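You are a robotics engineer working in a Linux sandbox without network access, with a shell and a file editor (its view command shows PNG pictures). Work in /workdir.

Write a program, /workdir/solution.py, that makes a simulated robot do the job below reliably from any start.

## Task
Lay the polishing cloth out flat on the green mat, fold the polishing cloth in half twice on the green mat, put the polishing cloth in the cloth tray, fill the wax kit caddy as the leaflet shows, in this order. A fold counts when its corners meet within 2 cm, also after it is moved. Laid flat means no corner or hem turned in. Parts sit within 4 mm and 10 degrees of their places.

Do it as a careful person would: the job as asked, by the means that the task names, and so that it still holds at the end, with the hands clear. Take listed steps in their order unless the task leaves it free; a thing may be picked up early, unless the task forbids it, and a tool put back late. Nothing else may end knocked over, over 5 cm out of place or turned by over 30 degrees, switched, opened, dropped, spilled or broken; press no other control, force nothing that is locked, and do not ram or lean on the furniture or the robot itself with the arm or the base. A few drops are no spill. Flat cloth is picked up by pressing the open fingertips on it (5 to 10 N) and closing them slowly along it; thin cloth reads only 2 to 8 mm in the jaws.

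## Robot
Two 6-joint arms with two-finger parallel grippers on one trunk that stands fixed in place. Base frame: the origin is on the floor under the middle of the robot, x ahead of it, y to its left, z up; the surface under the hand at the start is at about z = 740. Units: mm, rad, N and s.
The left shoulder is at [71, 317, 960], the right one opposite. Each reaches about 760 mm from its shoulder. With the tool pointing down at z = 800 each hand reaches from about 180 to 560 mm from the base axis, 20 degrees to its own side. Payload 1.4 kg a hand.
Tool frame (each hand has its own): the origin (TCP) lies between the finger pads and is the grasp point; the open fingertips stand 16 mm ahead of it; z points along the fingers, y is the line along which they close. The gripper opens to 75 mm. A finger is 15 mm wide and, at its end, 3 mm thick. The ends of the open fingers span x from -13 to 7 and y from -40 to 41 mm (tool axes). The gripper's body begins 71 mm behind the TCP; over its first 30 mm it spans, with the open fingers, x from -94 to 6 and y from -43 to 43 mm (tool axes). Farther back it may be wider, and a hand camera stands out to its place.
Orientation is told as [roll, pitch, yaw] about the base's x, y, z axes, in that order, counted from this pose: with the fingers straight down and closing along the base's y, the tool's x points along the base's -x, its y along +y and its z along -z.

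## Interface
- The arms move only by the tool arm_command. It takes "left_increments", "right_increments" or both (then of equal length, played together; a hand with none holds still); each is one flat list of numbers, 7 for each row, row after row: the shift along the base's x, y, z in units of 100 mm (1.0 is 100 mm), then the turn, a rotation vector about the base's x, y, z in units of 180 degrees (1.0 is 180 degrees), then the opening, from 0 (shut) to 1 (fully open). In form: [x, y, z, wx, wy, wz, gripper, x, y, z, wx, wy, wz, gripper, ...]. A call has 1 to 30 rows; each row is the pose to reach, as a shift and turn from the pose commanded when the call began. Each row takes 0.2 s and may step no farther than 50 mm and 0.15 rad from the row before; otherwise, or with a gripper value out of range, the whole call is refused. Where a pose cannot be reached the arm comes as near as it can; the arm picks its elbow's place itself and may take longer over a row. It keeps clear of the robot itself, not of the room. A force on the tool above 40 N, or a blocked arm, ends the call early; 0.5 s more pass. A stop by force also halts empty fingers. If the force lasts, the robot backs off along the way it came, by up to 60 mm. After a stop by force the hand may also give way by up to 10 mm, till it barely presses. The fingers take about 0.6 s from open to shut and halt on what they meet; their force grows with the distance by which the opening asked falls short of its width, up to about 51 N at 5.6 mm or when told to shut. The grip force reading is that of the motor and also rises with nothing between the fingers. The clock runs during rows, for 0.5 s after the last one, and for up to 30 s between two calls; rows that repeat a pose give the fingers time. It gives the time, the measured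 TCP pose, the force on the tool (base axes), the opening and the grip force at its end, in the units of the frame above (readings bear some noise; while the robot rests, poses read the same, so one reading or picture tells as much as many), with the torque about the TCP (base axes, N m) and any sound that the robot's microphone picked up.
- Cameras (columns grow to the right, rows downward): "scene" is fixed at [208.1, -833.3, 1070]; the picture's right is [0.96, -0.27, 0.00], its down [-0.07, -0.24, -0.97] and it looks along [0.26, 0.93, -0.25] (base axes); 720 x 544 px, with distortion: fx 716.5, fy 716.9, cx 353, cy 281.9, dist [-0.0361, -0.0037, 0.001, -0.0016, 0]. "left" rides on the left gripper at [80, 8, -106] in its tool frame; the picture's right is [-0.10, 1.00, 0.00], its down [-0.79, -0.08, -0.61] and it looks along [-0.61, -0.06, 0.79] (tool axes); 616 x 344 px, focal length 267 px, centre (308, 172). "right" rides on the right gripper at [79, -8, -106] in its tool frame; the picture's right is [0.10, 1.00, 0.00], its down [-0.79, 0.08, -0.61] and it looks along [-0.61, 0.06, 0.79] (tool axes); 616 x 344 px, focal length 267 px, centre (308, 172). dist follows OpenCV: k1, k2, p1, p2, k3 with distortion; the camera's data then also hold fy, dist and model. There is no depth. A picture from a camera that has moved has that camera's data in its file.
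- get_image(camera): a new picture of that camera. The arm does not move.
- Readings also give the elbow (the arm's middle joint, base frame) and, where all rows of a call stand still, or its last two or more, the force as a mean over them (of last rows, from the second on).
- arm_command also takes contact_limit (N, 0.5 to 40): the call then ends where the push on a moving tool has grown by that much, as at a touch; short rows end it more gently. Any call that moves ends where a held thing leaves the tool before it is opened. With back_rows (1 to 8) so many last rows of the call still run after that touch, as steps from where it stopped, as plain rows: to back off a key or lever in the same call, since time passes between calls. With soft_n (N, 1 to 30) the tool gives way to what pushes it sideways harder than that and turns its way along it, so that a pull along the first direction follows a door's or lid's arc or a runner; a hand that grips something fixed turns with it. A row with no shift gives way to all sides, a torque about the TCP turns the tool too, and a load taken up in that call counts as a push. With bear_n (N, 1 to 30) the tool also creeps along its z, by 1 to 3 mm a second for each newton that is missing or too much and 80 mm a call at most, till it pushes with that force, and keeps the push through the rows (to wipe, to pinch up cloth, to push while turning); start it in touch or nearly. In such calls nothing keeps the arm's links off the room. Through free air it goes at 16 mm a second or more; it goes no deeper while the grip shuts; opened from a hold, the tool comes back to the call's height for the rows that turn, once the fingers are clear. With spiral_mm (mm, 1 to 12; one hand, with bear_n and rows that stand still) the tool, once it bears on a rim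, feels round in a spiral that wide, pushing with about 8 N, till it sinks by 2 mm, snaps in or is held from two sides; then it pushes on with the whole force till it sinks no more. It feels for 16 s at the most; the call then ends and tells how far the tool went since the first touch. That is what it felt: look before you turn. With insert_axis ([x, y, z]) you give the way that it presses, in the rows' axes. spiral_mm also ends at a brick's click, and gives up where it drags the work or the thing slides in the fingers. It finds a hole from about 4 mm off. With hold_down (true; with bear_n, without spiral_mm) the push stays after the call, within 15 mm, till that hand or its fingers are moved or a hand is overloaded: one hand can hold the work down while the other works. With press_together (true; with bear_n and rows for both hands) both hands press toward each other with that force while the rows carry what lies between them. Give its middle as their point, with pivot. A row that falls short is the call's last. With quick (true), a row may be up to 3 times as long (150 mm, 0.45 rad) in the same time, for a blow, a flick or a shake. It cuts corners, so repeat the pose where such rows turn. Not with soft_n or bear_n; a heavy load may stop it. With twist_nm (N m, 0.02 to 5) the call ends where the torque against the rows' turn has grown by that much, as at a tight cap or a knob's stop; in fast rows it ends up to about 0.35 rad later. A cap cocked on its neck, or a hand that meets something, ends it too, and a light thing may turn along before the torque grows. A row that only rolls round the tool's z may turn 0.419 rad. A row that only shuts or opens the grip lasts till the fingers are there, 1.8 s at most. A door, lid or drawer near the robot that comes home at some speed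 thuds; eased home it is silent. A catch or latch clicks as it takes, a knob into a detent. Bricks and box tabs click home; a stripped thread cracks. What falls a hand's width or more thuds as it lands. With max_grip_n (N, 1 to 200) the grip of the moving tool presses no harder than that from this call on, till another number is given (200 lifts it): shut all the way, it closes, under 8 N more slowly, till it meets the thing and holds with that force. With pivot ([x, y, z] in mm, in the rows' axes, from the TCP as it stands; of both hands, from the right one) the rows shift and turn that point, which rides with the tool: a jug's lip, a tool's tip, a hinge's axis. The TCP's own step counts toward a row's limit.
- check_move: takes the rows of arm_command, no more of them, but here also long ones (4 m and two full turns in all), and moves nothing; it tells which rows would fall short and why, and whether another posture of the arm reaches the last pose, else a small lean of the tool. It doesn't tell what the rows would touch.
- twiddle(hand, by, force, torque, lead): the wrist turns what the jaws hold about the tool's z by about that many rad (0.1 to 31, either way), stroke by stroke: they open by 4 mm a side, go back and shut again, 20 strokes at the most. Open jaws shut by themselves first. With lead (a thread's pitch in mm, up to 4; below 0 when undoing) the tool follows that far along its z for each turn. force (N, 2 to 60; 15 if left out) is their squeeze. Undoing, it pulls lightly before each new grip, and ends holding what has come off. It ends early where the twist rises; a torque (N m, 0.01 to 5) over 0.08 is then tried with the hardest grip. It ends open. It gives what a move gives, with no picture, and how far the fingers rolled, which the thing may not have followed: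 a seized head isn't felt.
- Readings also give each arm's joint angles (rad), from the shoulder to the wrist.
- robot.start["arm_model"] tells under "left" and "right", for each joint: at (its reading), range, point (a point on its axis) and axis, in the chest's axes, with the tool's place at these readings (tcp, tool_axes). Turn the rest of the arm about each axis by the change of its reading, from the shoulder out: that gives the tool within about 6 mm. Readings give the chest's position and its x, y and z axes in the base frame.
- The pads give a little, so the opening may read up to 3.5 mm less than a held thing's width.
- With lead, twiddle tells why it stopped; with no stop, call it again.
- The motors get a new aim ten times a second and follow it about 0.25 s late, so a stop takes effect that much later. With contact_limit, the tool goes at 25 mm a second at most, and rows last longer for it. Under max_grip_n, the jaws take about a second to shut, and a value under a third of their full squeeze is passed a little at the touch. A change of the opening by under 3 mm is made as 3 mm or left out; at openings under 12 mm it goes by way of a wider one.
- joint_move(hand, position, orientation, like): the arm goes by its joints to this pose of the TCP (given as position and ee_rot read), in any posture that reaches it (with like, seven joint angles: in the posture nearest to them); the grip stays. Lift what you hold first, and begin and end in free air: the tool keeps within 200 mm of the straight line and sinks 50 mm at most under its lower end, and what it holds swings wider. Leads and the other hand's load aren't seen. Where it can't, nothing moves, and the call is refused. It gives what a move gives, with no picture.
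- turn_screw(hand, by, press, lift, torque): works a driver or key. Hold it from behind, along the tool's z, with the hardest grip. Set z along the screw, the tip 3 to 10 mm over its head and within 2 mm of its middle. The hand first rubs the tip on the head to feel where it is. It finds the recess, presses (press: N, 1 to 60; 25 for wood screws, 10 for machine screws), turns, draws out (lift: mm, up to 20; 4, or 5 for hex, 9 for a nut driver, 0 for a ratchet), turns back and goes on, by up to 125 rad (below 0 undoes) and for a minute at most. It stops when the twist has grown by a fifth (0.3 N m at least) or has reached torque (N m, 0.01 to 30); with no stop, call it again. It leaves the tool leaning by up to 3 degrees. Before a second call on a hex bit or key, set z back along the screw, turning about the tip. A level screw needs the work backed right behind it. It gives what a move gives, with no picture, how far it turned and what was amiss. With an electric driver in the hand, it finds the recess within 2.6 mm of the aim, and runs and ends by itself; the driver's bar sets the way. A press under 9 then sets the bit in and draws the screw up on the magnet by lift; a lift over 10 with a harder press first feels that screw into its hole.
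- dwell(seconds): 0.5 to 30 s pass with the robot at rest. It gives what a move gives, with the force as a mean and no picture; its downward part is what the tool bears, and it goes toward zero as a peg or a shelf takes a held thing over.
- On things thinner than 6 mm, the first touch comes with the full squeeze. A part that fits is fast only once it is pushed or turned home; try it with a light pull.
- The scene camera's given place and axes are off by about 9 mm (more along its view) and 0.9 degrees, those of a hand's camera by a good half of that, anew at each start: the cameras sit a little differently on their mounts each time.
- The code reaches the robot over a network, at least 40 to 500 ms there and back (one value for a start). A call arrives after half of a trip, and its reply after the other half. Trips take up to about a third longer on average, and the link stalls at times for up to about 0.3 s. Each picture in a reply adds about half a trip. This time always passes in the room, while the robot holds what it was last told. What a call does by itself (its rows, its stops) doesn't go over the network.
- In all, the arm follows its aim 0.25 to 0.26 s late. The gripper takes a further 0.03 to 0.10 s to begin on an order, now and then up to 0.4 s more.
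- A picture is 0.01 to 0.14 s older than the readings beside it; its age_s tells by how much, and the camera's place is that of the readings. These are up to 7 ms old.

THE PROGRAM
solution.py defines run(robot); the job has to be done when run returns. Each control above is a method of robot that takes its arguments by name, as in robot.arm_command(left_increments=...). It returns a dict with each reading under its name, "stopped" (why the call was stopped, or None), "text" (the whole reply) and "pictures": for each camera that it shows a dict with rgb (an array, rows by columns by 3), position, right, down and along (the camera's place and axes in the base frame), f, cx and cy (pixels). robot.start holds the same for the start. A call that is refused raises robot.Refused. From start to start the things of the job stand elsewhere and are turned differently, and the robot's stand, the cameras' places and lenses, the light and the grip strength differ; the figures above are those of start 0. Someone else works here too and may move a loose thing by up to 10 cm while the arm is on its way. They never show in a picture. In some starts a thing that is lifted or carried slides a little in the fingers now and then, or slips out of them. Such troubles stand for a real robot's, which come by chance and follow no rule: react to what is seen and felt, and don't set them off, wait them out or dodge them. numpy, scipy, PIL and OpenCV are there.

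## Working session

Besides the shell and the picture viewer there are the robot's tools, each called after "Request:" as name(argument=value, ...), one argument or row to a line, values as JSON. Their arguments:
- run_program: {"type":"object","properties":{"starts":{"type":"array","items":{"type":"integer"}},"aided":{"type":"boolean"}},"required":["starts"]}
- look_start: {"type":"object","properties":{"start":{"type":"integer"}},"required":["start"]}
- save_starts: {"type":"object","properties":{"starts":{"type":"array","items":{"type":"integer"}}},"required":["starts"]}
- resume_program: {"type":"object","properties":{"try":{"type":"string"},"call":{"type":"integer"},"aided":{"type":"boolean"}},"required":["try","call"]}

Start 0 reads:
time_s: 0.0
left_position: [168.7, 533.3, 966.3]
left_ee_rot: [0.01, 0.0, 0.007]
left_force: [0.1, -0.3, 0.9]
left_ft_torque: [0.03, 0.01, -0.03]
left_grip_width: 75.0
left_grip_force: 0.1
left_joint angles: [-0.99, 0.019, 0.0, 1.861, 1.251, 1.576, -0.983]
left_elbow: [73.9, 321.2, 1224.1]
right_position: [271.8, 7.8, 968.6]
right_ee_rot: [0.012, 0.002, 0.007]
right_force: [-0.1, -0.2, -0.4]
right_ft_torque: [0.01, 0.0, 0.06]
right_grip_width: 75.0
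right_grip_force: 0.0
right_joint angles: [0.873, 0.503, 0.0, 1.241, 1.391, 1.56, 0.867]
right_elbow: [154.1, -186.9, 1191.1]
chest position: [-0.1, 0.1, 960.0]
chest axes: [[1.0, 0.0, 0.0], [0.0, 1.0, 0.0], [0.0, 0.0, 1.0]]
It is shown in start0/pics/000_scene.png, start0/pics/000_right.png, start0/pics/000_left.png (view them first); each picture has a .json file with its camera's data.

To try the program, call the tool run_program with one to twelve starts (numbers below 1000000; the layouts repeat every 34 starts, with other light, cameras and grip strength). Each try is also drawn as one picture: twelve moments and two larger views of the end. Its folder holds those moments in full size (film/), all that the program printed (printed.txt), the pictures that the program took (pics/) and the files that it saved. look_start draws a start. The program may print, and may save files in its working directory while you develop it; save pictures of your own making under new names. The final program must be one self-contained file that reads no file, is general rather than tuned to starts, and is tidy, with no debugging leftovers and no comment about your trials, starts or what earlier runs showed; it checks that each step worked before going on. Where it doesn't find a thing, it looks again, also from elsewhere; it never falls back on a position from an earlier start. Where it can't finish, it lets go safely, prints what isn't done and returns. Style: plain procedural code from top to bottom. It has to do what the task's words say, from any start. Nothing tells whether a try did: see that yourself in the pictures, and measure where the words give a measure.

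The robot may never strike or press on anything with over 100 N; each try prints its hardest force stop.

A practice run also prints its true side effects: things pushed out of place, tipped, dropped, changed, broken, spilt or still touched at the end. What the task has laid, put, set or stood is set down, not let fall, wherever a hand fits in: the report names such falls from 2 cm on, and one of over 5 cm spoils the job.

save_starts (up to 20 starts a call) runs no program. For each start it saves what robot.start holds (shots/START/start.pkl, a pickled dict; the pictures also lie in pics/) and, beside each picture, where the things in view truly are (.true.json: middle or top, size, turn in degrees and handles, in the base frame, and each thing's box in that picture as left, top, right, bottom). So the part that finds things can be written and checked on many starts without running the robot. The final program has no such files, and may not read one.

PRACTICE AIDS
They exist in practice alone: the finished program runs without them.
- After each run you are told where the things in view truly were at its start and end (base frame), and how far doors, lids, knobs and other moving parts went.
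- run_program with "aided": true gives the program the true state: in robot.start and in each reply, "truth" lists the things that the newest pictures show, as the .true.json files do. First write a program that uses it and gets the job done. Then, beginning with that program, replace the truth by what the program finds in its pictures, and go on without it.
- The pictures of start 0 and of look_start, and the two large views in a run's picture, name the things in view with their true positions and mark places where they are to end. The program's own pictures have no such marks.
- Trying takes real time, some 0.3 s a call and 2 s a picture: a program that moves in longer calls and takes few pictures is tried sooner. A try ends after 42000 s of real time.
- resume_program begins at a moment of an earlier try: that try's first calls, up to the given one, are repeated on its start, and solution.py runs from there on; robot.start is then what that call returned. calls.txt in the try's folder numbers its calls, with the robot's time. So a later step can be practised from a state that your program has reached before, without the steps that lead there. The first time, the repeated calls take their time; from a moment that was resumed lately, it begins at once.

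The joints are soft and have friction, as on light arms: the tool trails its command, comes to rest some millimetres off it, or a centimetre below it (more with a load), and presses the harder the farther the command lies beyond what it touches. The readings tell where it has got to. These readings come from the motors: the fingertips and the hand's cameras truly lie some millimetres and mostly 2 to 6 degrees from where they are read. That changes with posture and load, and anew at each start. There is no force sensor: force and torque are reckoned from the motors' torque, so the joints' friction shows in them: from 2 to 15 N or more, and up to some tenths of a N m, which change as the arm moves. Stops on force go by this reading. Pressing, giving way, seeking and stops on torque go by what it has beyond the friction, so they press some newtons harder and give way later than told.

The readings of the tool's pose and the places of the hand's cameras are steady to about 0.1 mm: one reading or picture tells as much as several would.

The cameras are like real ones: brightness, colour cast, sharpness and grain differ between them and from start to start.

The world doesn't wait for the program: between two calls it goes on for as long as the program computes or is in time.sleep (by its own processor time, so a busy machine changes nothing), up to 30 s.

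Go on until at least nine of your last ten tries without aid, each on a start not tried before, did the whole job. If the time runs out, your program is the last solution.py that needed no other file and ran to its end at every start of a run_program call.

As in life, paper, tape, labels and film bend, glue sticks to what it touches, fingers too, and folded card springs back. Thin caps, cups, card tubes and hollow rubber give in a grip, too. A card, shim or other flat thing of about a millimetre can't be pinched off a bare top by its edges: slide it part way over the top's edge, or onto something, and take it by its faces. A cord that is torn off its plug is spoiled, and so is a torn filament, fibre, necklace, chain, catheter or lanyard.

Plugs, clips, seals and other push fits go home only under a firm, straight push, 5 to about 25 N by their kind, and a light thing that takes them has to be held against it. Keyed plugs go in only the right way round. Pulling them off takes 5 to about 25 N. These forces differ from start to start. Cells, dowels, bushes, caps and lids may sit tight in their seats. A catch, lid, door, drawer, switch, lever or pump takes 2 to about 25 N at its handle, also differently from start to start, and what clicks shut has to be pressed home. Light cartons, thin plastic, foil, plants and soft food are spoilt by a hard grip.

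```bash
cd /workdir && ls -laR . | head -50 && cat start0/pics/*.json && nproc && free -g && python3 -c "import numpy, scipy, cv2, PIL, sys; print(sys.version, numpy.__version__, scipy.__version__, cv2.__version__)"
```

```text
.:
total 16
drwxr-xr-x  4 agent agent 4096 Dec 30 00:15 .
drwxr-xr-x 22 root  root  4096 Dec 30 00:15 ..
drwxr-xr-x  2 agent agent 4096 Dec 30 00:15 pics
drwxr-xr-x  3 agent agent 4096 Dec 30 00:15 start0

./pics:
total 8
drwxr-xr-x 2 agent agent 4096 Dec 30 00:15 .
drwxr-xr-x 4 agent agent 4096 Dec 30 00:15 ..

./start0:
total 12
drwxr-xr-x 3 agent agent 4096 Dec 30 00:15 .
drwxr-xr-x 4 agent agent 4096 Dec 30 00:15 ..
drwxr-xr-x 2 agent agent 4096 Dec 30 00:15 pics

./start0/pics:
total 1124
drwxr-xr-x 2 agent agent   4096 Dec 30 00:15 .
drwxr-xr-x 3 agent agent   4096 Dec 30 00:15 ..
-rw-r--r-- 1 agent agent    194 Jan  1  1970 000_left.json
-rw-r--r-- 1 agent agent 263342 Jan  1  1970 000_left.png
-rw-r--r-- 1 agent agent    194 Jan  1  1970 000_right.json
-rw-r--r-- 1 agent agent 330487 Jan  1  1970 000_right.png
-rw-r--r-- 1 agent agent    274 Jan  1  1970 000_scene.json
-rw-r--r-- 1 agent agent 531230 Jan  1  1970 000_scene.png
{"position": [89.6, 539.5, 1071.1], "right": [0.091, 0.9958, 0.0099], "down": [0.7878, -0.078, 0.6109], "along": [0.6091, -0.0478, -0.7917], "f": 267.4, "cx": 308.0, "cy": 172.0, "age_s": 0.097}{"position": [192.4, -1.2, 1074.8], "right": [-0.1038, 0.9946, 0.0113], "down": [0.7887, 0.0753, 0.6102], "along": [0.606, 0.0722, -0.7922], "f": 267.4, "cx": 308.0, "cy": 172.0, "age_s": 0.092}{"position": [208.1, -833.3, 1070.0], "right": [0.962, -0.273, 0.0], "down": [-0.0671, -0.2364, -0.9693], "along": [0.2646, 0.9325, -0.2458], "f": 716.5, "cx": 353.0, "cy": 281.9, "fy": 716.9, "dist": [-0.0361, -0.0037, 0.001, -0.0016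, 0], "model": "radial", "age_s": 0.116}2
               total        used        free      shared  buff/cache   available
Mem:               3           0           3           0           0           3
Swap:              0           0           0
3.13.15 (main, Aug  5 2026, 12:25:43) [GCC 15.3.0] 2.3.5 1.16.1 4.12.0
```

View /workdir/start0/pics/000_scene.png

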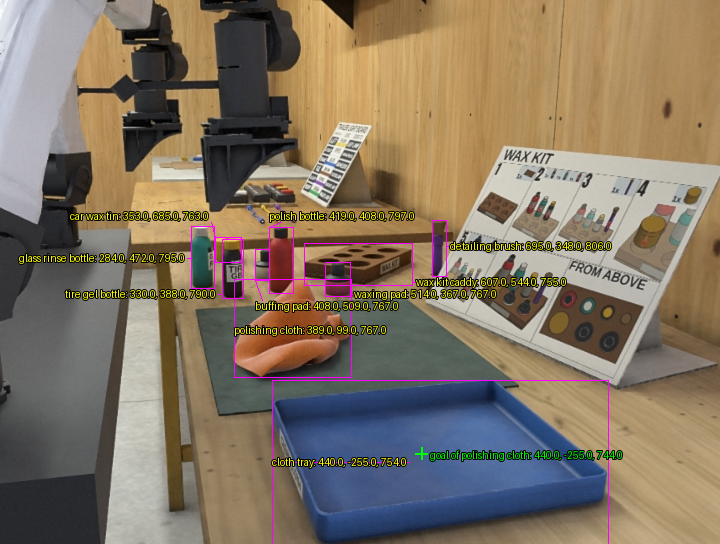

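View /workdir/start0/pics/000_right.png

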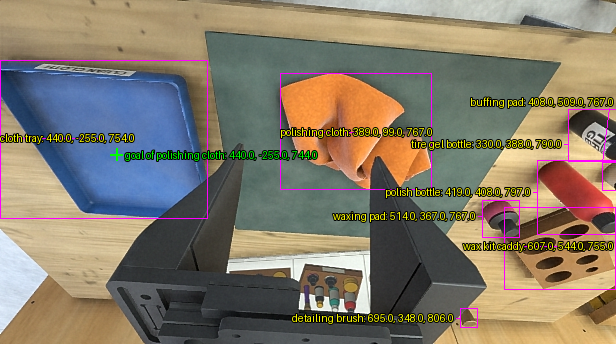

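View /workdir/start0/pics/000_left.png

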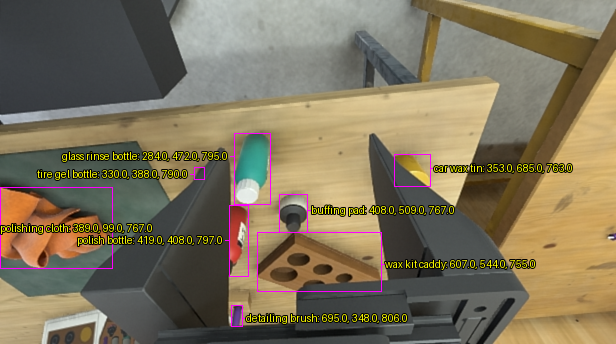

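Request:
save_starts(
  starts=[0,1,2,3,4,5,6,7,8,9,10,11,12,13,14,15,16,17,18,19],
)

```text
shots/0: start.pkl, pics/000_scene.true.json, pics/000_right.true.json, pics/000_left.true.json
shots/1: start.pkl, pics/000_scene.true.json, pics/000_right.true.json, pics/000_left.true.json
shots/2: start.pkl, pics/000_scene.true.json, pics/000_right.true.json, pics/000_left.true.json
shots/3: start.pkl, pics/000_scene.true.json, pics/000_right.true.json, pics/000_left.true.json
shots/4: start.pkl, pics/000_scene.true.json, pics/000_right.true.json, pics/000_left.true.json
shots/5: start.pkl, pics/000_scene.true.json, pics/000_right.true.json, pics/000_left.true.json
shots/6: start.pkl, pics/000_scene.true.json, pics/000_right.true.json, pics/000_left.true.json
shots/7: start.pkl, pics/000_scene.true.json, pics/000_right.true.json, pics/000_left.true.json
shots/8: start.pkl, pics/000_scene.true.json, pics/000_right.true.json, pics/000_left.true.json
shots/9: start.pkl, pics/000_scene.true.json, pics/000_right.true.json, pics/000_left.true.json
shots/10: start.pkl, pics/000_scene.true.json, pics/000_right.true.json, pics/000_left.true.json
shots/11: start.pkl, pics/000_scene.true.json, pics/000_right.true.json, pics/000_left.true.json
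shots/12: start.pkl, pics/000_scene.true.json, pics/000_right.true.json, pics/000_left.true.json
shots/13: start.pkl, pics/000_scene.true.json, pics/000_right.true.json, pics/000_left.true.json
shots/14: start.pkl, pics/000_scene.true.json, pics/000_right.true.json, pics/000_left.true.json
shots/15: start.pkl, pics/000_scene.true.json, pics/000_right.true.json, pics/000_left.true.json
shots/16: start.pkl, pics/000_scene.true.json, pics/000_right.true.json, pics/000_left.true.json
shots/17: start.pkl, pics/000_scene.true.json, pics/000_right.true.json, pics/000_left.true.json
shots/18: start.pkl, pics/000_scene.true.json, pics/000_right.true.json, pics/000_left.true.json
shots/19: start.pkl, pics/000_scene.true.json, pics/000_right.true.json, pics/000_left.true.json
```

```bash
cd /workdir && ls -R . | head -80
```

```text
.:
pics
shots
start0

./pics:

./shots:
0
1
10
11
12
13
14
15
16
17
18
19
2
3
4
5
6
7
8
9

./shots/0:
pics
start.pkl

./shots/0/pics:
000_left.json
000_left.png
000_left.true.json
000_right.json
000_right.png
000_right.true.json
000_scene.json
000_scene.png
000_scene.true.json

./shots/1:
pics
start.pkl

./shots/1/pics:
000_left.json
000_left.png
000_left.true.json
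000_right.json
000_right.png
000_right.true.json
000_scene.json
000_scene.png
000_scene.true.json

./shots/10:
pics
start.pkl

./shots/10/pics:
000_left.json
000_left.png
000_left.true.json
000_right.json
000_right.png
000_right.true.json
000_scene.json
000_scene.png
000_scene.true.json

./shots/11:
pics
start.pkl

./shots/11/pics:
000_left.json
```

```bash
cd /workdir && python3 -c "
import pickle, numpy as np, json
d=pickle.load(open('shots/0/start.pkl','rb'))
for k,v in d.items():
    if k=='pictures':
        for c,p in v.items():
            print(c,{a:(b.shape if a=='rgb' else b) for a,b in p.items()})
    else: print(k,':',v)
print(open('shots/0/pics/000_scene.true.json').read())
print(open('shots/0/pics/000_left.true.json').read())
"
```

```text
stopped : None
text : time_s: 0.0
left_position: [168.7, 533.3, 966.3]
left_ee_rot: [0.01, 0.0, 0.007]
left_force: [0.1, -0.3, 0.9]
left_ft_torque: [0.03, 0.01, -0.03]
left_grip_width: 75.0
left_grip_force: 0.1
left_joint angles: [-0.99, 0.019, 0.0, 1.861, 1.251, 1.576, -0.983]
left_elbow: [73.9, 321.2, 1224.1]
right_position: [271.8, 7.8, 968.6]
right_ee_rot: [0.012, 0.002, 0.007]
right_force: [-0.1, -0.2, -0.4]
right_ft_torque: [0.01, 0.0, 0.06]
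right_grip_width: 75.0
right_grip_force: 0.0
right_joint angles: [0.873, 0.503, 0.0, 1.241, 1.391, 1.56, 0.867]
right_elbow: [154.1, -186.9, 1191.1]
chest position: [-0.1, 0.1, 960.0]
chest axes: [[1.0, 0.0, 0.0], [0.0, 1.0, 0.0], [0.0, 0.0, 1.0]]
time_s : 0.0
left_position : [168.7, 533.3, 966.3]
left_ee_rot : [0.01, 0.0, 0.007]
left_force : [0.1, -0.3, 0.9]
left_ft_torque : [0.03, 0.01, -0.03]
left_grip_width : 75.0
left_grip_force : 0.1
left_joint angles : [-0.99, 0.019, 0.0, 1.861, 1.251, 1.576, -0.983]
left_elbow : [73.9, 321.2, 1224.1]
right_position : [271.8, 7.8, 968.6]
right_ee_rot : [0.012, 0.002, 0.007]
right_force : [-0.1, -0.2, -0.4]
right_ft_torque : [0.01, 0.0, 0.06]
right_grip_width : 75.0
right_grip_force : 0.0
right_joint angles : [0.873, 0.503, 0.0, 1.241, 1.391, 1.56, 0.867]
right_elbow : [154.1, -186.9, 1191.1]
chest position : [-0.1, 0.1, 960.0]
chest axes : [[1.0, 0.0, 0.0], [0.0, 1.0, 0.0], [0.0, 0.0, 1.0]]
scene {'position': array([ 208.1, -833.3, 1070. ]), 'right': array([ 0.962, -0.273,  0.   ]), 'down': array([-0.0671, -0.2364, -0.9693]), 'along': array([ 0.2646,  0.9325, -0.2458]), 'f': 716.5, 'cx': 353.0, 'cy': 281.9, 'fy': 716.9, 'dist': array([-0.0361, -0.0037,  0.001 , -0.0016,  0.    ]), 'model': 'radial', 'age_s': 0.116, 'rgb': (544, 720, 3)}
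right {'position': array([ 192.4,   -1.2, 1074.8]), 'right': array([-0.1038,  0.9946,  0.0113]), 'down': array([0.7887, 0.0753, 0.6102]), 'along': array([ 0.606 ,  0.0722, -0.7922]), 'f': 267.4, 'cx': 308.0, 'cy': 172.0, 'age_s': 0.092, 'rgb': (344, 616, 3)}
left {'position': array([  89.6,  539.5, 1071.1]), 'right': array([0.091 , 0.9958, 0.0099]), 'down': array([ 0.7878, -0.078 ,  0.6109]), 'along': array([ 0.6091, -0.0478, -0.7917]), 'f': 267.4, 'cx': 308.0, 'cy': 172.0, 'age_s': 0.097, 'rgb': (344, 616, 3)}
arm_model : {'left': {'at': [-0.98908, 0.01955, 0.0, 1.8607, 1.2521, 1.57673, -0.9821], 'range': [[-2.58309, 3.01942], [-1.53589, 2.05949], [0.0, 0.0], [0.03491, 3.05433], [-1.53589, 1.53589], [0.03491, 3.10669], [-2.05949, 2.05949]], 'point': [[60.0, 300.0, -40.9], [71.0, 316.7, 0.0], [71.0, 316.7, 0.0], [73.8, 321.0, 264.0], [212.1, 531.2, 246.5], [234.2, 564.8, 172.9], [212.5, 532.2, 137.2]], 'axis': [[0.0, 0.0, -1.0], [-0.8355, 0.5495, 0.0], [0.0, 0.0, 0.0], [-0.8355, 0.5495, 0.0], [-0.8355, 0.5495, 0.0], [0.5495, 0.8354, 0.0093], [-0.0001, -0.011, 0.9999]], 'slides': [False, False, False, False, False, False, False], 'tcp': [168.5, 533.3, 6.2], 'tool_axes': [[-1.0, -0.007, -0.0002], [-0.007, 0.9999, 0.011], [0.0001, 0.011, -0.9999]]}, 'right': {'at': [0.87354, 0.50213, 0.0, 1.24023, 1.39173, 1.5612, 0.86673], 'range': [[-2.58309, 3.01942], [-1.53589, 2.05949], [0.0, 0.0], [0.03491, 3.05433], [-1.53589, 1.53589], [0.03491, 3.10669], [-2.05949, 2.05949]], 'point': [[60.0, -300.0, -40.9], [72.8, -284.7, 0.0], [72.8, -284.7, 0.0], [154.4, -187.3, 231.4], [316.0, 5.7, 248.7], [341.7, 36.3, 175.0], [316.3, 6.5, 139.4]], 'axis': [[0.0, 0.0, 1.0], [-0.7666, 0.6421, 0.0], [0.0, 0.0, 0.0], [-0.7666, 0.6421, 0.0], [-0.7666, 0.6421, 0.0], [-0.6421, -0.7666, -0.0074], [-0.0027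, 0.0119, -0.9999]], 'slides': [False, False, False, False, False, False, False], 'tcp': [271.9, 7.7, 8.5], 'tool_axes': [[-1.0, -0.0068, 0.0026], [-0.0068, 0.9999, 0.0119], [-0.0027, 0.0119, -0.9999]]}}
{"time_s": 0.0, "things": [{"name": "polishing cloth", "centre": [389.0, 99.0, 767.0], "corners": [[299.0, 25.0, 746.0], [388.0, -3.0, 758.0], [465.0, 145.0, 751.0], [379.0, 182.0, 759.0]], "top_z": 826.0, "own_corners": [[392.0, 162.0, 744.0], [471.0, 117.0, 750.0], [313.0, 26.0, 744.0], [366.0, 171.0, 752.0]], "lies_open": 0.24, "box": [234, 279, 351, 377]}, {"name": "green mat", "top": [440.0, 100.0, 743.0], "size": [420.0, 360.0], "yaw": -90.0}, {"name": "tray", "top": [440.0, -255.0, 744.0], "size": [220.0, 250.0], "yaw": -90.0}, {"name": "wax kit caddy", "centre": [607.0, 544.0, 755.0], "size": [230.0, 132.0, 30.0], "yaw": 47.0, "tilt": 0, "foot_top_z": [740.0, 770.0], "box": [304, 243, 412, 285]}, {"name": "polish bottle", "centre": [419.0, 408.0, 797.0], "size": [42.0, 42.0, 115.0], "yaw": 140.0, "tilt": 0, "foot_top_z": [740.0, 855.0], "box": [269, 227, 293, 293]}, {"name": "glass rinse bottle", "centre": [284.0, 472.0, 795.0], "size": [38.0, 38.0, 110.0], "yaw": 106.0, "tilt": 0, "foot_top_z": [740.0, 850.0], "box": [191, 226, 214, 288]}, {"name": "tire gel bottle", "centre": [330.0, 388.0, 790.0], "size": [34.0, 34.0, 100.0], "yaw": 35.0, "tilt": 0, "foot_top_z": [740.0, 840.0], "box": [222, 239, 243, 298]}, {"name": "detailing brush", "centre": [695.0, 348.0, 806.0], "size": [26.0, 26.0, 125.0], "yaw": -95.0, "tilt": 0, "foot_top_z": [744.0, 869.0], "box": [432, 220, 446, 276]}, {"name": "car wax tin", "centre": [353.0, 685.0, 763.0], "size": [56.0, 56.0, 46.0], "yaw": -129.0, "tilt": 0, "foot_top_z": [740.0, 786.0], "box": [215, 237, 241, 262]}, {"name": "buffing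 pad", "centre": [408.0, 509.0, 767.0], "size": [46.0, 46.0, 55.0], "yaw": -121.0, "tilt": 0, "foot_top_z": [740.0, 795.0], "box": [255, 249, 269, 280]}, {"name": "waxing pad", "centre": [514.0, 367.0, 767.0], "size": [46.0, 46.0, 55.0], "yaw": -111.0, "tilt": 0, "foot_top_z": [740.0, 795.0], "box": [325, 262, 350, 296]}, {"name": "cloth tray", "centre": [440.0, -255.0, 754.0], "size": [226.0, 256.0, 28.0], "yaw": -90.0, "tilt": 0, "foot_top_z": [740.0, 768.0], "box": [272, 380, 608, 544]}]}
{"time_s": 0.0, "things": [{"name": "polishing cloth", "centre": [389.0, 99.0, 767.0], "corners": [[299.0, 25.0, 746.0], [388.0, -3.0, 758.0], [465.0, 145.0, 751.0], [379.0, 182.0, 759.0]], "top_z": 826.0, "own_corners": [[392.0, 162.0, 744.0], [471.0, 117.0, 750.0], [313.0, 26.0, 744.0], [366.0, 171.0, 752.0]], "lies_open": 0.24, "box": [0, 187, 112, 268]}, {"name": "green mat", "top": [440.0, 100.0, 743.0], "size": [420.0, 360.0], "yaw": -90.0}, {"name": "tray", "top": [440.0, -255.0, 744.0], "size": [220.0, 250.0], "yaw": -90.0}, {"name": "wax kit caddy", "centre": [607.0, 544.0, 755.0], "size": [230.0, 132.0, 30.0], "yaw": 47.0, "tilt": 0, "foot_top_z": [740.0, 770.0], "box": [257, 232, 381, 291]}, {"name": "polish bottle", "centre": [419.0, 408.0, 797.0], "size": [42.0, 42.0, 115.0], "yaw": 140.0, "tilt": 0, "foot_top_z": [740.0, 855.0], "box": [229, 205, 248, 276]}, {"name": "glass rinse bottle", "centre": [284.0, 472.0, 795.0], "size": [38.0, 38.0, 110.0], "yaw": 106.0, "tilt": 0, "foot_top_z": [740.0, 850.0], "box": [234, 133, 270, 204]}, {"name": "tire gel bottle", "centre": [330.0, 388.0, 790.0], "size": [34.0, 34.0, 100.0], "yaw": 35.0, "tilt": 0, "foot_top_z": [740.0, 840.0], "box": [194, 167, 204, 179]}, {"name": "detailing brush", "centre": [695.0, 348.0, 806.0], "size":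 [26.0, 26.0, 125.0], "yaw": -95.0, "tilt": 0, "foot_top_z": [744.0, 869.0], "box": [231, 305, 242, 326]}, {"name": "car wax tin", "centre": [353.0, 685.0, 763.0], "size": [56.0, 56.0, 46.0], "yaw": -129.0, "tilt": 0, "foot_top_z": [740.0, 786.0], "box": [394, 154, 430, 186]}, {"name": "buffing pad", "centre": [408.0, 509.0, 767.0], "size": [46.0, 46.0, 55.0], "yaw": -121.0, "tilt": 0, "foot_top_z": [740.0, 795.0], "box": [279, 194, 307, 232]}, {"name": "waxing pad", "centre": [514.0, 367.0, 767.0], "size": [46.0, 46.0, 55.0], "yaw": -111.0, "tilt": 0, "foot_top_z": [740.0, 795.0]}, {"name": "cloth tray", "centre": [440.0, -255.0, 754.0], "size": [226.0, 256.0, 28.0], "yaw": -90.0, "tilt": 0, "foot_top_z": [740.0, 768.0]}]}
```

Request:
save_starts(
  starts=[20,21,22,23,24,25,26,27,28,29,30,31,32,33],
)

```text
shots/20: start.pkl, pics/000_scene.true.json, pics/000_right.true.json, pics/000_left.true.json
shots/21: start.pkl, pics/000_scene.true.json, pics/000_right.true.json, pics/000_left.true.json
shots/22: start.pkl, pics/000_scene.true.json, pics/000_right.true.json, pics/000_left.true.json
shots/23: start.pkl, pics/000_scene.true.json, pics/000_right.true.json, pics/000_left.true.json
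shots/24: start.pkl, pics/000_scene.true.json, pics/000_right.true.json, pics/000_left.true.json
shots/25: start.pkl, pics/000_scene.true.json, pics/000_right.true.json, pics/000_left.true.json
shots/26: start.pkl, pics/000_scene.true.json, pics/000_right.true.json, pics/000_left.true.json
shots/27: start.pkl, pics/000_scene.true.json, pics/000_right.true.json, pics/000_left.true.json
shots/28: start.pkl, pics/000_scene.true.json, pics/000_right.true.json, pics/000_left.true.json
shots/29: start.pkl, pics/000_scene.true.json, pics/000_right.true.json, pics/000_left.true.json
shots/30: start.pkl, pics/000_scene.true.json, pics/000_right.true.json, pics/000_left.true.json
shots/31: start.pkl, pics/000_scene.true.json, pics/000_right.true.json, pics/000_left.true.json
shots/32: start.pkl, pics/000_scene.true.json, pics/000_right.true.json, pics/000_left.true.json
shots/33: start.pkl, pics/000_scene.true.json, pics/000_right.true.json, pics/000_left.true.json
```

```bash
cd /workdir && mkdir -p dev view && cat > dev/summary.py <<'E'
import pickle, numpy as np, json, cv2
for s in range(34):
    d=pickle.load(open(f'shots/{s}/start.pkl','rb'))
    T={}
    for c in ['scene','left','right']:
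        for t in json.load(open(f'shots/{s}/pics/000_{c}.true.json'))['things']: T[t['name']]=t
    print('==',s,'L',d['left_position'],'R',d['right_position'],'scene',d['pictures']['scene']['position'], d['chest position'])
    for n,t in T.items():
        if 'own_corners' in t: print('   ',n,t['centre'],t['top_z'],t['lies_open'],t['own_corners'])
        else: print('   ',n,t.get('centre',t.get('top')),t['size'],t['yaw'],t.get('foot_top_z',''))
E
python3 dev/summary.py > view/summary.txt; head -120 view/summary.txt
python3 - <<'E'
import cv2, numpy as np
for k in range(6):
    ims=[cv2.imread(f'/workdir/shots/{s}/pics/000_scene.png') if s<34 else np.zeros((544,720,3),np.uint8) for s in range(k*6,k*6+6)]
    ims=[cv2.resize(i,(720,544)) for i in ims]
    cv2.imwrite(f'/workdir/view/scenes{k}.png',np.vstack([np.hstack(ims[:3]),np.hstack(ims[3:])]))
E
```

```text
== 0 L [168.7, 533.3, 966.3] R [271.8, 7.8, 968.6] scene [ 208.1 -833.3 1070. ] [-0.1, 0.1, 960.0]
    polishing cloth [389.0, 99.0, 767.0] 826.0 0.24 [[392.0, 162.0, 744.0], [471.0, 117.0, 750.0], [313.0, 26.0, 744.0], [366.0, 171.0, 752.0]]
    green mat [440.0, 100.0, 743.0] [420.0, 360.0] -90.0 
    tray [440.0, -255.0, 744.0] [220.0, 250.0] -90.0 
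    wax kit caddy [607.0, 544.0, 755.0] [230.0, 132.0, 30.0] 47.0 [740.0, 770.0]
    polish bottle [419.0, 408.0, 797.0] [42.0, 42.0, 115.0] 140.0 [740.0, 855.0]
    glass rinse bottle [284.0, 472.0, 795.0] [38.0, 38.0, 110.0] 106.0 [740.0, 850.0]
    tire gel bottle [330.0, 388.0, 790.0] [34.0, 34.0, 100.0] 35.0 [740.0, 840.0]
    detailing brush [695.0, 348.0, 806.0] [26.0, 26.0, 125.0] -95.0 [744.0, 869.0]
    car wax tin [353.0, 685.0, 763.0] [56.0, 56.0, 46.0] -129.0 [740.0, 786.0]
    buffing pad [408.0, 509.0, 767.0] [46.0, 46.0, 55.0] -121.0 [740.0, 795.0]
    waxing pad [514.0, 367.0, 767.0] [46.0, 46.0, 55.0] -111.0 [740.0, 795.0]
    cloth tray [440.0, -255.0, 754.0] [226.0, 256.0, 28.0] -90.0 [740.0, 768.0]
== 1 L [283.8, 436.7, 988.0] R [321.5, -222.7, 967.2] scene [   37.3 -1058.1  1075.4] [0.0, 0.1, 959.9]
    polishing cloth [450.0, -166.0, 762.0] 819.0 0.25 [[504.0, -107.0, 744.0], [541.0, -196.0, 750.0], [363.0, -160.0, 744.0], [467.0, -101.0, 745.0]]
    green mat [490.0, -200.0, 743.0] [420.0, 360.0] -90.0 
    tray [490.0, -555.0, 744.0] [220.0, 250.0] -90.0 
    wax kit caddy [592.0, 177.0, 755.0] [230.0, 132.0, 30.0] -96.0 [740.0, 770.0]
    polish bottle [457.0, 300.0, 797.0] [42.0, 42.0, 115.0] -69.0 [740.0, 855.0]
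    glass rinse bottle [369.0, 351.0, 795.0] [38.0, 38.0, 110.0] 49.0 [740.0, 850.0]
    tire gel bottle [722.0, 157.0, 790.0] [34.0, 34.0, 100.0] -87.0 [740.0, 840.0]
    detailing brush [722.0, 75.0, 806.0] [26.0, 26.0, 125.0] -99.0 [744.0, 869.0]
    car wax tin [411.0, 77.0, 763.0] [56.0, 56.0, 46.0] -35.0 [740.0, 786.0]
    buffing pad [435.0, 218.0, 767.0] [46.0, 46.0, 55.0] 82.0 [740.0, 795.0]
    waxing pad [362.0, 187.0, 767.0] [46.0, 46.0, 55.0] -89.0 [740.0, 795.0]
    cloth tray [490.0, -555.0, 754.0] [226.0, 256.0, 28.0] -90.0 [740.0, 768.0]
== 2 L [159.0, 546.6, 1002.8] R [269.6, 46.4, 967.8] scene [ 104.8 1101.6 1109.3] [-0.0, -0.2, 960.0]
    polishing cloth [360.0, 182.0, 764.0] 819.0 0.27 [[393.0, 230.0, 744.0], [458.0, 163.0, 760.0], [283.0, 141.0, 744.0], [343.0, 256.0, 744.0]]
    green mat [340.0, 150.0, 743.0] [420.0, 360.0] -90.0 
    tray [340.0, -205.0, 744.0] [220.0, 250.0] -90.0 
    wax kit caddy [515.0, 562.0, 755.0] [230.0, 132.0, 30.0] -155.0 [740.0, 770.0]
    polish bottle [380.0, 406.0, 797.0] [42.0, 42.0, 115.0] 110.0 [740.0, 855.0]
    glass rinse bottle [315.0, 476.0, 795.0] [38.0, 38.0, 110.0] -69.0 [740.0, 850.0]
    tire gel bottle [331.0, 599.0, 790.0] [34.0, 34.0, 100.0] -42.0 [740.0, 840.0]
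    detailing brush [576.0, 393.0, 806.0] [26.0, 26.0, 125.0] -101.0 [744.0, 869.0]
    car wax tin [240.0, 410.0, 763.0] [56.0, 56.0, 46.0] -86.0 [740.0, 786.0]
    buffing pad [251.0, 607.0, 767.0] [46.0, 46.0, 55.0] 155.0 [740.0, 795.0]
    waxing pad [205.0, 516.0, 767.0] [46.0, 46.0, 55.0] -77.0 [740.0, 795.0]
    cloth tray [340.0, -205.0, 754.0] [226.0, 256.0, 28.0] -90.0 [740.0, 768.0]
    leaflet [665.0, 89.0, 873.0] [420.0, 193.0, 265.0] -93.0 [740.0, 1005.0]
== 3 L [158.1, 539.5, 965.5] R [274.5, 47.1, 966.0] scene [  73.2 1102.2 1134.1] [0.1, -0.2, 959.9]
    polishing cloth [461.0, 136.0, 765.0] 823.0 0.25 [[501.0, 185.0, 744.0], [548.0, 113.0, 752.0], [355.0, 112.0, 744.0], [479.0, 203.0, 761.0]]
    green mat [440.0, 150.0, 743.0] [420.0, 360.0] -90.0 
    tray [440.0, -205.0, 744.0] [220.0, 250.0] -90.0 
    wax kit caddy [543.0, 599.0, 755.0] [230.0, 132.0, 30.0] 85.0 [740.0, 770.0]
    polish bottle [718.0, 475.0, 797.0] [42.0, 42.0, 115.0] -14.0 [740.0, 855.0]
    glass rinse bottle [418.0, 590.0, 795.0] [38.0, 38.0, 110.0] -120.0 [740.0, 850.0]
    tire gel bottle [524.0, 403.0, 790.0] [34.0, 34.0, 100.0] 97.0 [740.0, 840.0]
    detailing brush [611.0, 412.0, 806.0] [26.0, 26.0, 125.0] -85.0 [744.0, 869.0]
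    car wax tin [282.0, 429.0, 763.0] [56.0, 56.0, 46.0] -79.0 [740.0, 786.0]
    buffing pad [313.0, 587.0, 767.0] [46.0, 46.0, 55.0] 23.0 [740.0, 795.0]
    waxing pad [310.0, 513.0, 767.0] [46.0, 46.0, 55.0] -75.0 [740.0, 795.0]
    cloth tray [440.0, -205.0, 754.0] [226.0, 256.0, 28.0] -90.0 [740.0, 768.0]
== 4 L [342.7, 192.5, 967.4] R [316.2, -104.9, 967.8] scene [  32.8 1259.6 1239.7] [-0.0, -0.0, 960.2]
    polishing cloth [337.0, -153.0, 762.0] 818.0 0.24 [[360.0, -83.0, 744.0], [425.0, -150.0, 751.0], [248.0, -175.0, 744.0], [312.0, -76.0, 744.0]]
    green mat [390.0, -100.0, 743.0] [420.0, 360.0] -90.0 
    tray [390.0, -455.0, 744.0] [220.0, 250.0] -90.0 
    wax kit caddy [534.0, 318.0, 755.0] [230.0, 132.0, 30.0] 103.0 [740.0, 770.0]
    polish bottle [380.0, 207.0, 797.0] [42.0, 42.0, 115.0] 167.0 [740.0, 855.0]
    glass rinse bottle [318.0, 456.0, 795.0] [38.0, 38.0, 110.0] 12.0 [740.0, 850.0]
    tire gel bottle [479.0, 145.0, 790.0] [34.0, 34.0, 100.0] 3.0 [740.0, 840.0]
    detailing brush [617.0, 118.0, 806.0] [26.0, 26.0, 125.0] -89.0 [744.0, 869.0]
    car wax tin [289.0, 181.0, 763.0] [56.0, 56.0, 46.0] -95.0 [740.0, 786.0]
    buffing pad [256.0, 255.0, 767.0] [46.0, 46.0, 55.0] 77.0 [740.0, 795.0]
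    waxing pad [261.0, 346.0, 767.0] [46.0, 46.0, 55.0] -127.0 [740.0, 795.0]
    drying block [617.0, 118.0, 755.0] [50.0, 50.0, 30.0] -89.0 [740.0, 770.0]
    cloth tray [390.0, -455.0, 754.0] [226.0, 256.0, 28.0] -90.0 [740.0, 768.0]
== 5 L [162.8, 537.8, 967.2] R [273.0, 22.2, 967.3] scene [ -344.8 -1295.6  1554.1] [0.1, 0.1, 960.1]
    polishing cloth [392.0, 108.0, 764.0] 806.0 0.26 [[403.0, 176.0, 746.0], [485.0, 132.0, 750.0], [333.0, 54.0, 744.0], [378.0, 186.0, 746.0]]
    green mat [390.0, 100.0, 743.0] [420.0, 360.0] -90.0 
    tray [390.0, -255.0, 744.0] [220.0, 250.0] -90.0 
    wax kit caddy [490.0, 491.0, 755.0] [230.0, 132.0, 30.0] -90.0 [740.0, 770.0]
    polish bottle [371.0, 427.0, 797.0] [42.0, 42.0, 115.0] -96.0 [740.0, 855.0]
    glass rinse bottle [369.0, 361.0, 795.0] [38.0, 38.0, 110.0] 114.0 [740.0, 850.0]
    tire gel bottle [314.0, 484.0, 790.0] [34.0, 34.0, 100.0] -84.0 [740.0, 840.0]
    detailing brush [652.0, 375.0, 806.0] [26.0, 26.0, 125.0] -98.0 [744.0, 869.0]
    car wax tin [276.0, 388.0, 763.0] [56.0, 56.0, 46.0] 148.0 [740.0, 786.0]
    buffing pad [371.0, 590.0, 767.0] [46.0, 46.0, 55.0] 158.0 [740.0, 795.0]
    waxing pad [286.0, 560.0, 767.0] [46.0, 46.0, 55.0] -135.0 [740.0, 795.0]
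    cloth tray [390.0, -255.0, 754.0] [226.0, 256.0, 28.0] -90.0 [740.0, 768.0]
== 6 L [299.5, 258.6, 1015.0] R [305.6, -301.8, 1014.1] scene [ 196.  1068.1 1107.8] [0.1, 0.1, 959.7]
    polishing cloth [341.0, 68.0, 762.0] 809.0 0.24 [[376.0, 119.0, 744.0], [446.0, 52.0, 758.0], [257.0, 36.0, 744.0], [318.0, 134.0, 744.0]]
    green mat [340.0, 0.0, 743.0] [420.0, 360.0] -90.0 
    tray [340.0, -355.0, 744.0] [220.0, 250.0] -90.0 
    wax kit caddy [447.0, 417.0, 755.0] [230.0, 132.0, 30.0] 81.0 [740.0, 770.0]
    polish bottle [314.0, 347.0, 797.0] [42.0, 42.0, 115.0] -54.0 [740.0, 855.0]
    glass rinse bottle [210.0, 431.0, 795.0] [38.0, 38.0, 110.0] 132.0 [740.0, 850.0]
    tire gel bottle [319.0, 425.0, 790.0] [34.0, 34.0, 100.0] 40.0 [740.0, 840.0]
    detailing brush [576.0, 262.0, 806.0] [26.0, 26.0, 125.0] -82.0 [744.0, 869.0]
    car wax tin [225.0, 275.0, 763.0] [56.0, 56.0, 46.0] -117.0 [740.0, 786.0]
    buffing pad [320.0, 574.0, 767.0] [46.0, 46.0, 55.0] -76.0 [740.0, 795.0]
    waxing pad [177.0, 361.0, 767.0] [46.0, 46.0, 55.0] -74.0 [740.0, 795.0]
    cloth tray [340.0, -355.0, 754.0] [226.0, 256.0, 28.0] -90.0 [740.0, 768.0]
    drying block [576.0, 262.0, 755.0] [50.0, 50.0, 30.0] -82.0 [740.0, 770.0]
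== 7 L [157.5, 539.6, 990.3] R [272.3, 25.2, 967.5] scene [ 148.9 -737.8 1092.2] [-0.0, -0.1, 960.0]
    polishing cloth [418.0, 170.0, 760.0] 795.0 0.24 [[464.0, 241.0, 744.0], [524.0, 157.0, 772.0], [326.0, 135.0, 744.0], [382.0, 237.0, 744.0]]
    green mat [440.0, 150.0, 743.0] [420.0, 360.0] -90.0 
    tray [440.0, -205.0, 744.0] [220.0, 250.0] -90.0 
    wax kit caddy [528.0, 525.0, 755.0] [230.0, 132.0, 30.0] -98.0 [740.0, 770.0]
    polish bottle [676.0, 562.0, 797.0] [42.0, 42.0, 115.0] 71.0 [740.0, 855.0]
    glass rinse bottle [393.0, 539.0, 795.0] [38.0, 38.0, 110.0] -167.0 [740.0, 850.0]
    tire gel bottle [262.0, 670.0, 790.0] [34.0, 34.0, 100.0] 96.0 [740.0, 840.0]
    detailing brush [689.0, 409.0, 806.0] [26.0, 26.0, 125.0] -112.0 [744.0, 869.0]
    car wax tin [319.0, 425.0, 763.0] [56.0, 56.0, 46.0] 47.0 [740.0, 786.0]
    buffing pad [323.0, 620.0, 767.0] [46.0, 46.0, 55.0] 86.0 [740.0, 795.0]
    waxing pad [313.0, 508.0, 767.0] [46.0, 46.0, 55.0] -93.0 [740.0, 795.0]
    cloth tray [440.0, -205.0, 754.0] [226.0, 256.0, 28.0] -90.0 [740.0, 768.0]
== 8 L [251.0, 477.3, 965.8] R [321.2, -88.7, 967.7] scene [ 265.3 -974.2 1262.1] [-0.1, -0.1, 960.0]
    polishing cloth [479.0, -138.0, 761.0] 812.0 0.28 [[527.0, -86.0, 744.0], [574.0, -161.0, 752.0], [399.0, -151.0, 744.0], [495.0, -60.0, 744.0]]
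    green mat [490.0, -100.0, 743.0] [420.0, 360.0] -90.0 
    tray [490.0, -455.0, 744.0] [220.0, 250.0] -90.0 
    wax kit caddy [583.0, 339.0, 755.0] [230.0, 132.0, 30.0] 77.0 [740.0, 770.0]
    polish bottle [435.0, 174.0, 797.0] [42.0, 42.0, 115.0] -22.0 [740.0, 855.0]
    glass rinse bottle [376.0, 352.0, 795.0] [38.0, 38.0, 110.0] -85.0 [740.0, 850.0]
    tire gel bottle [454.0, 421.0, 790.0] [34.0, 34.0, 100.0] -177.0 [740.0, 840.0]
    detailing brush [727.0, 34.0, 806.0] [26.0, 26.0, 125.0] -101.0 [744.0, 869.0]
    car wax tin [344.0, 203.0, 763.0] [56.0, 56.0, 46.0] -68.0 [740.0, 786.0]
    buffing pad [345.0, 420.0, 767.0] [46.0, 46.0, 55.0] 81.0 [740.0, 795.0]
    waxing pad [626.0, 159.0, 767.0] [46.0, 46.0, 55.0] -121.0 [740.0, 795.0]
== 9 L [312.6, 241.2, 1020.7] R [268.5, -38.3, 967.9] scene [ 112.9  944.4 1188.3] [0.0, 0.1, 960.0]
```

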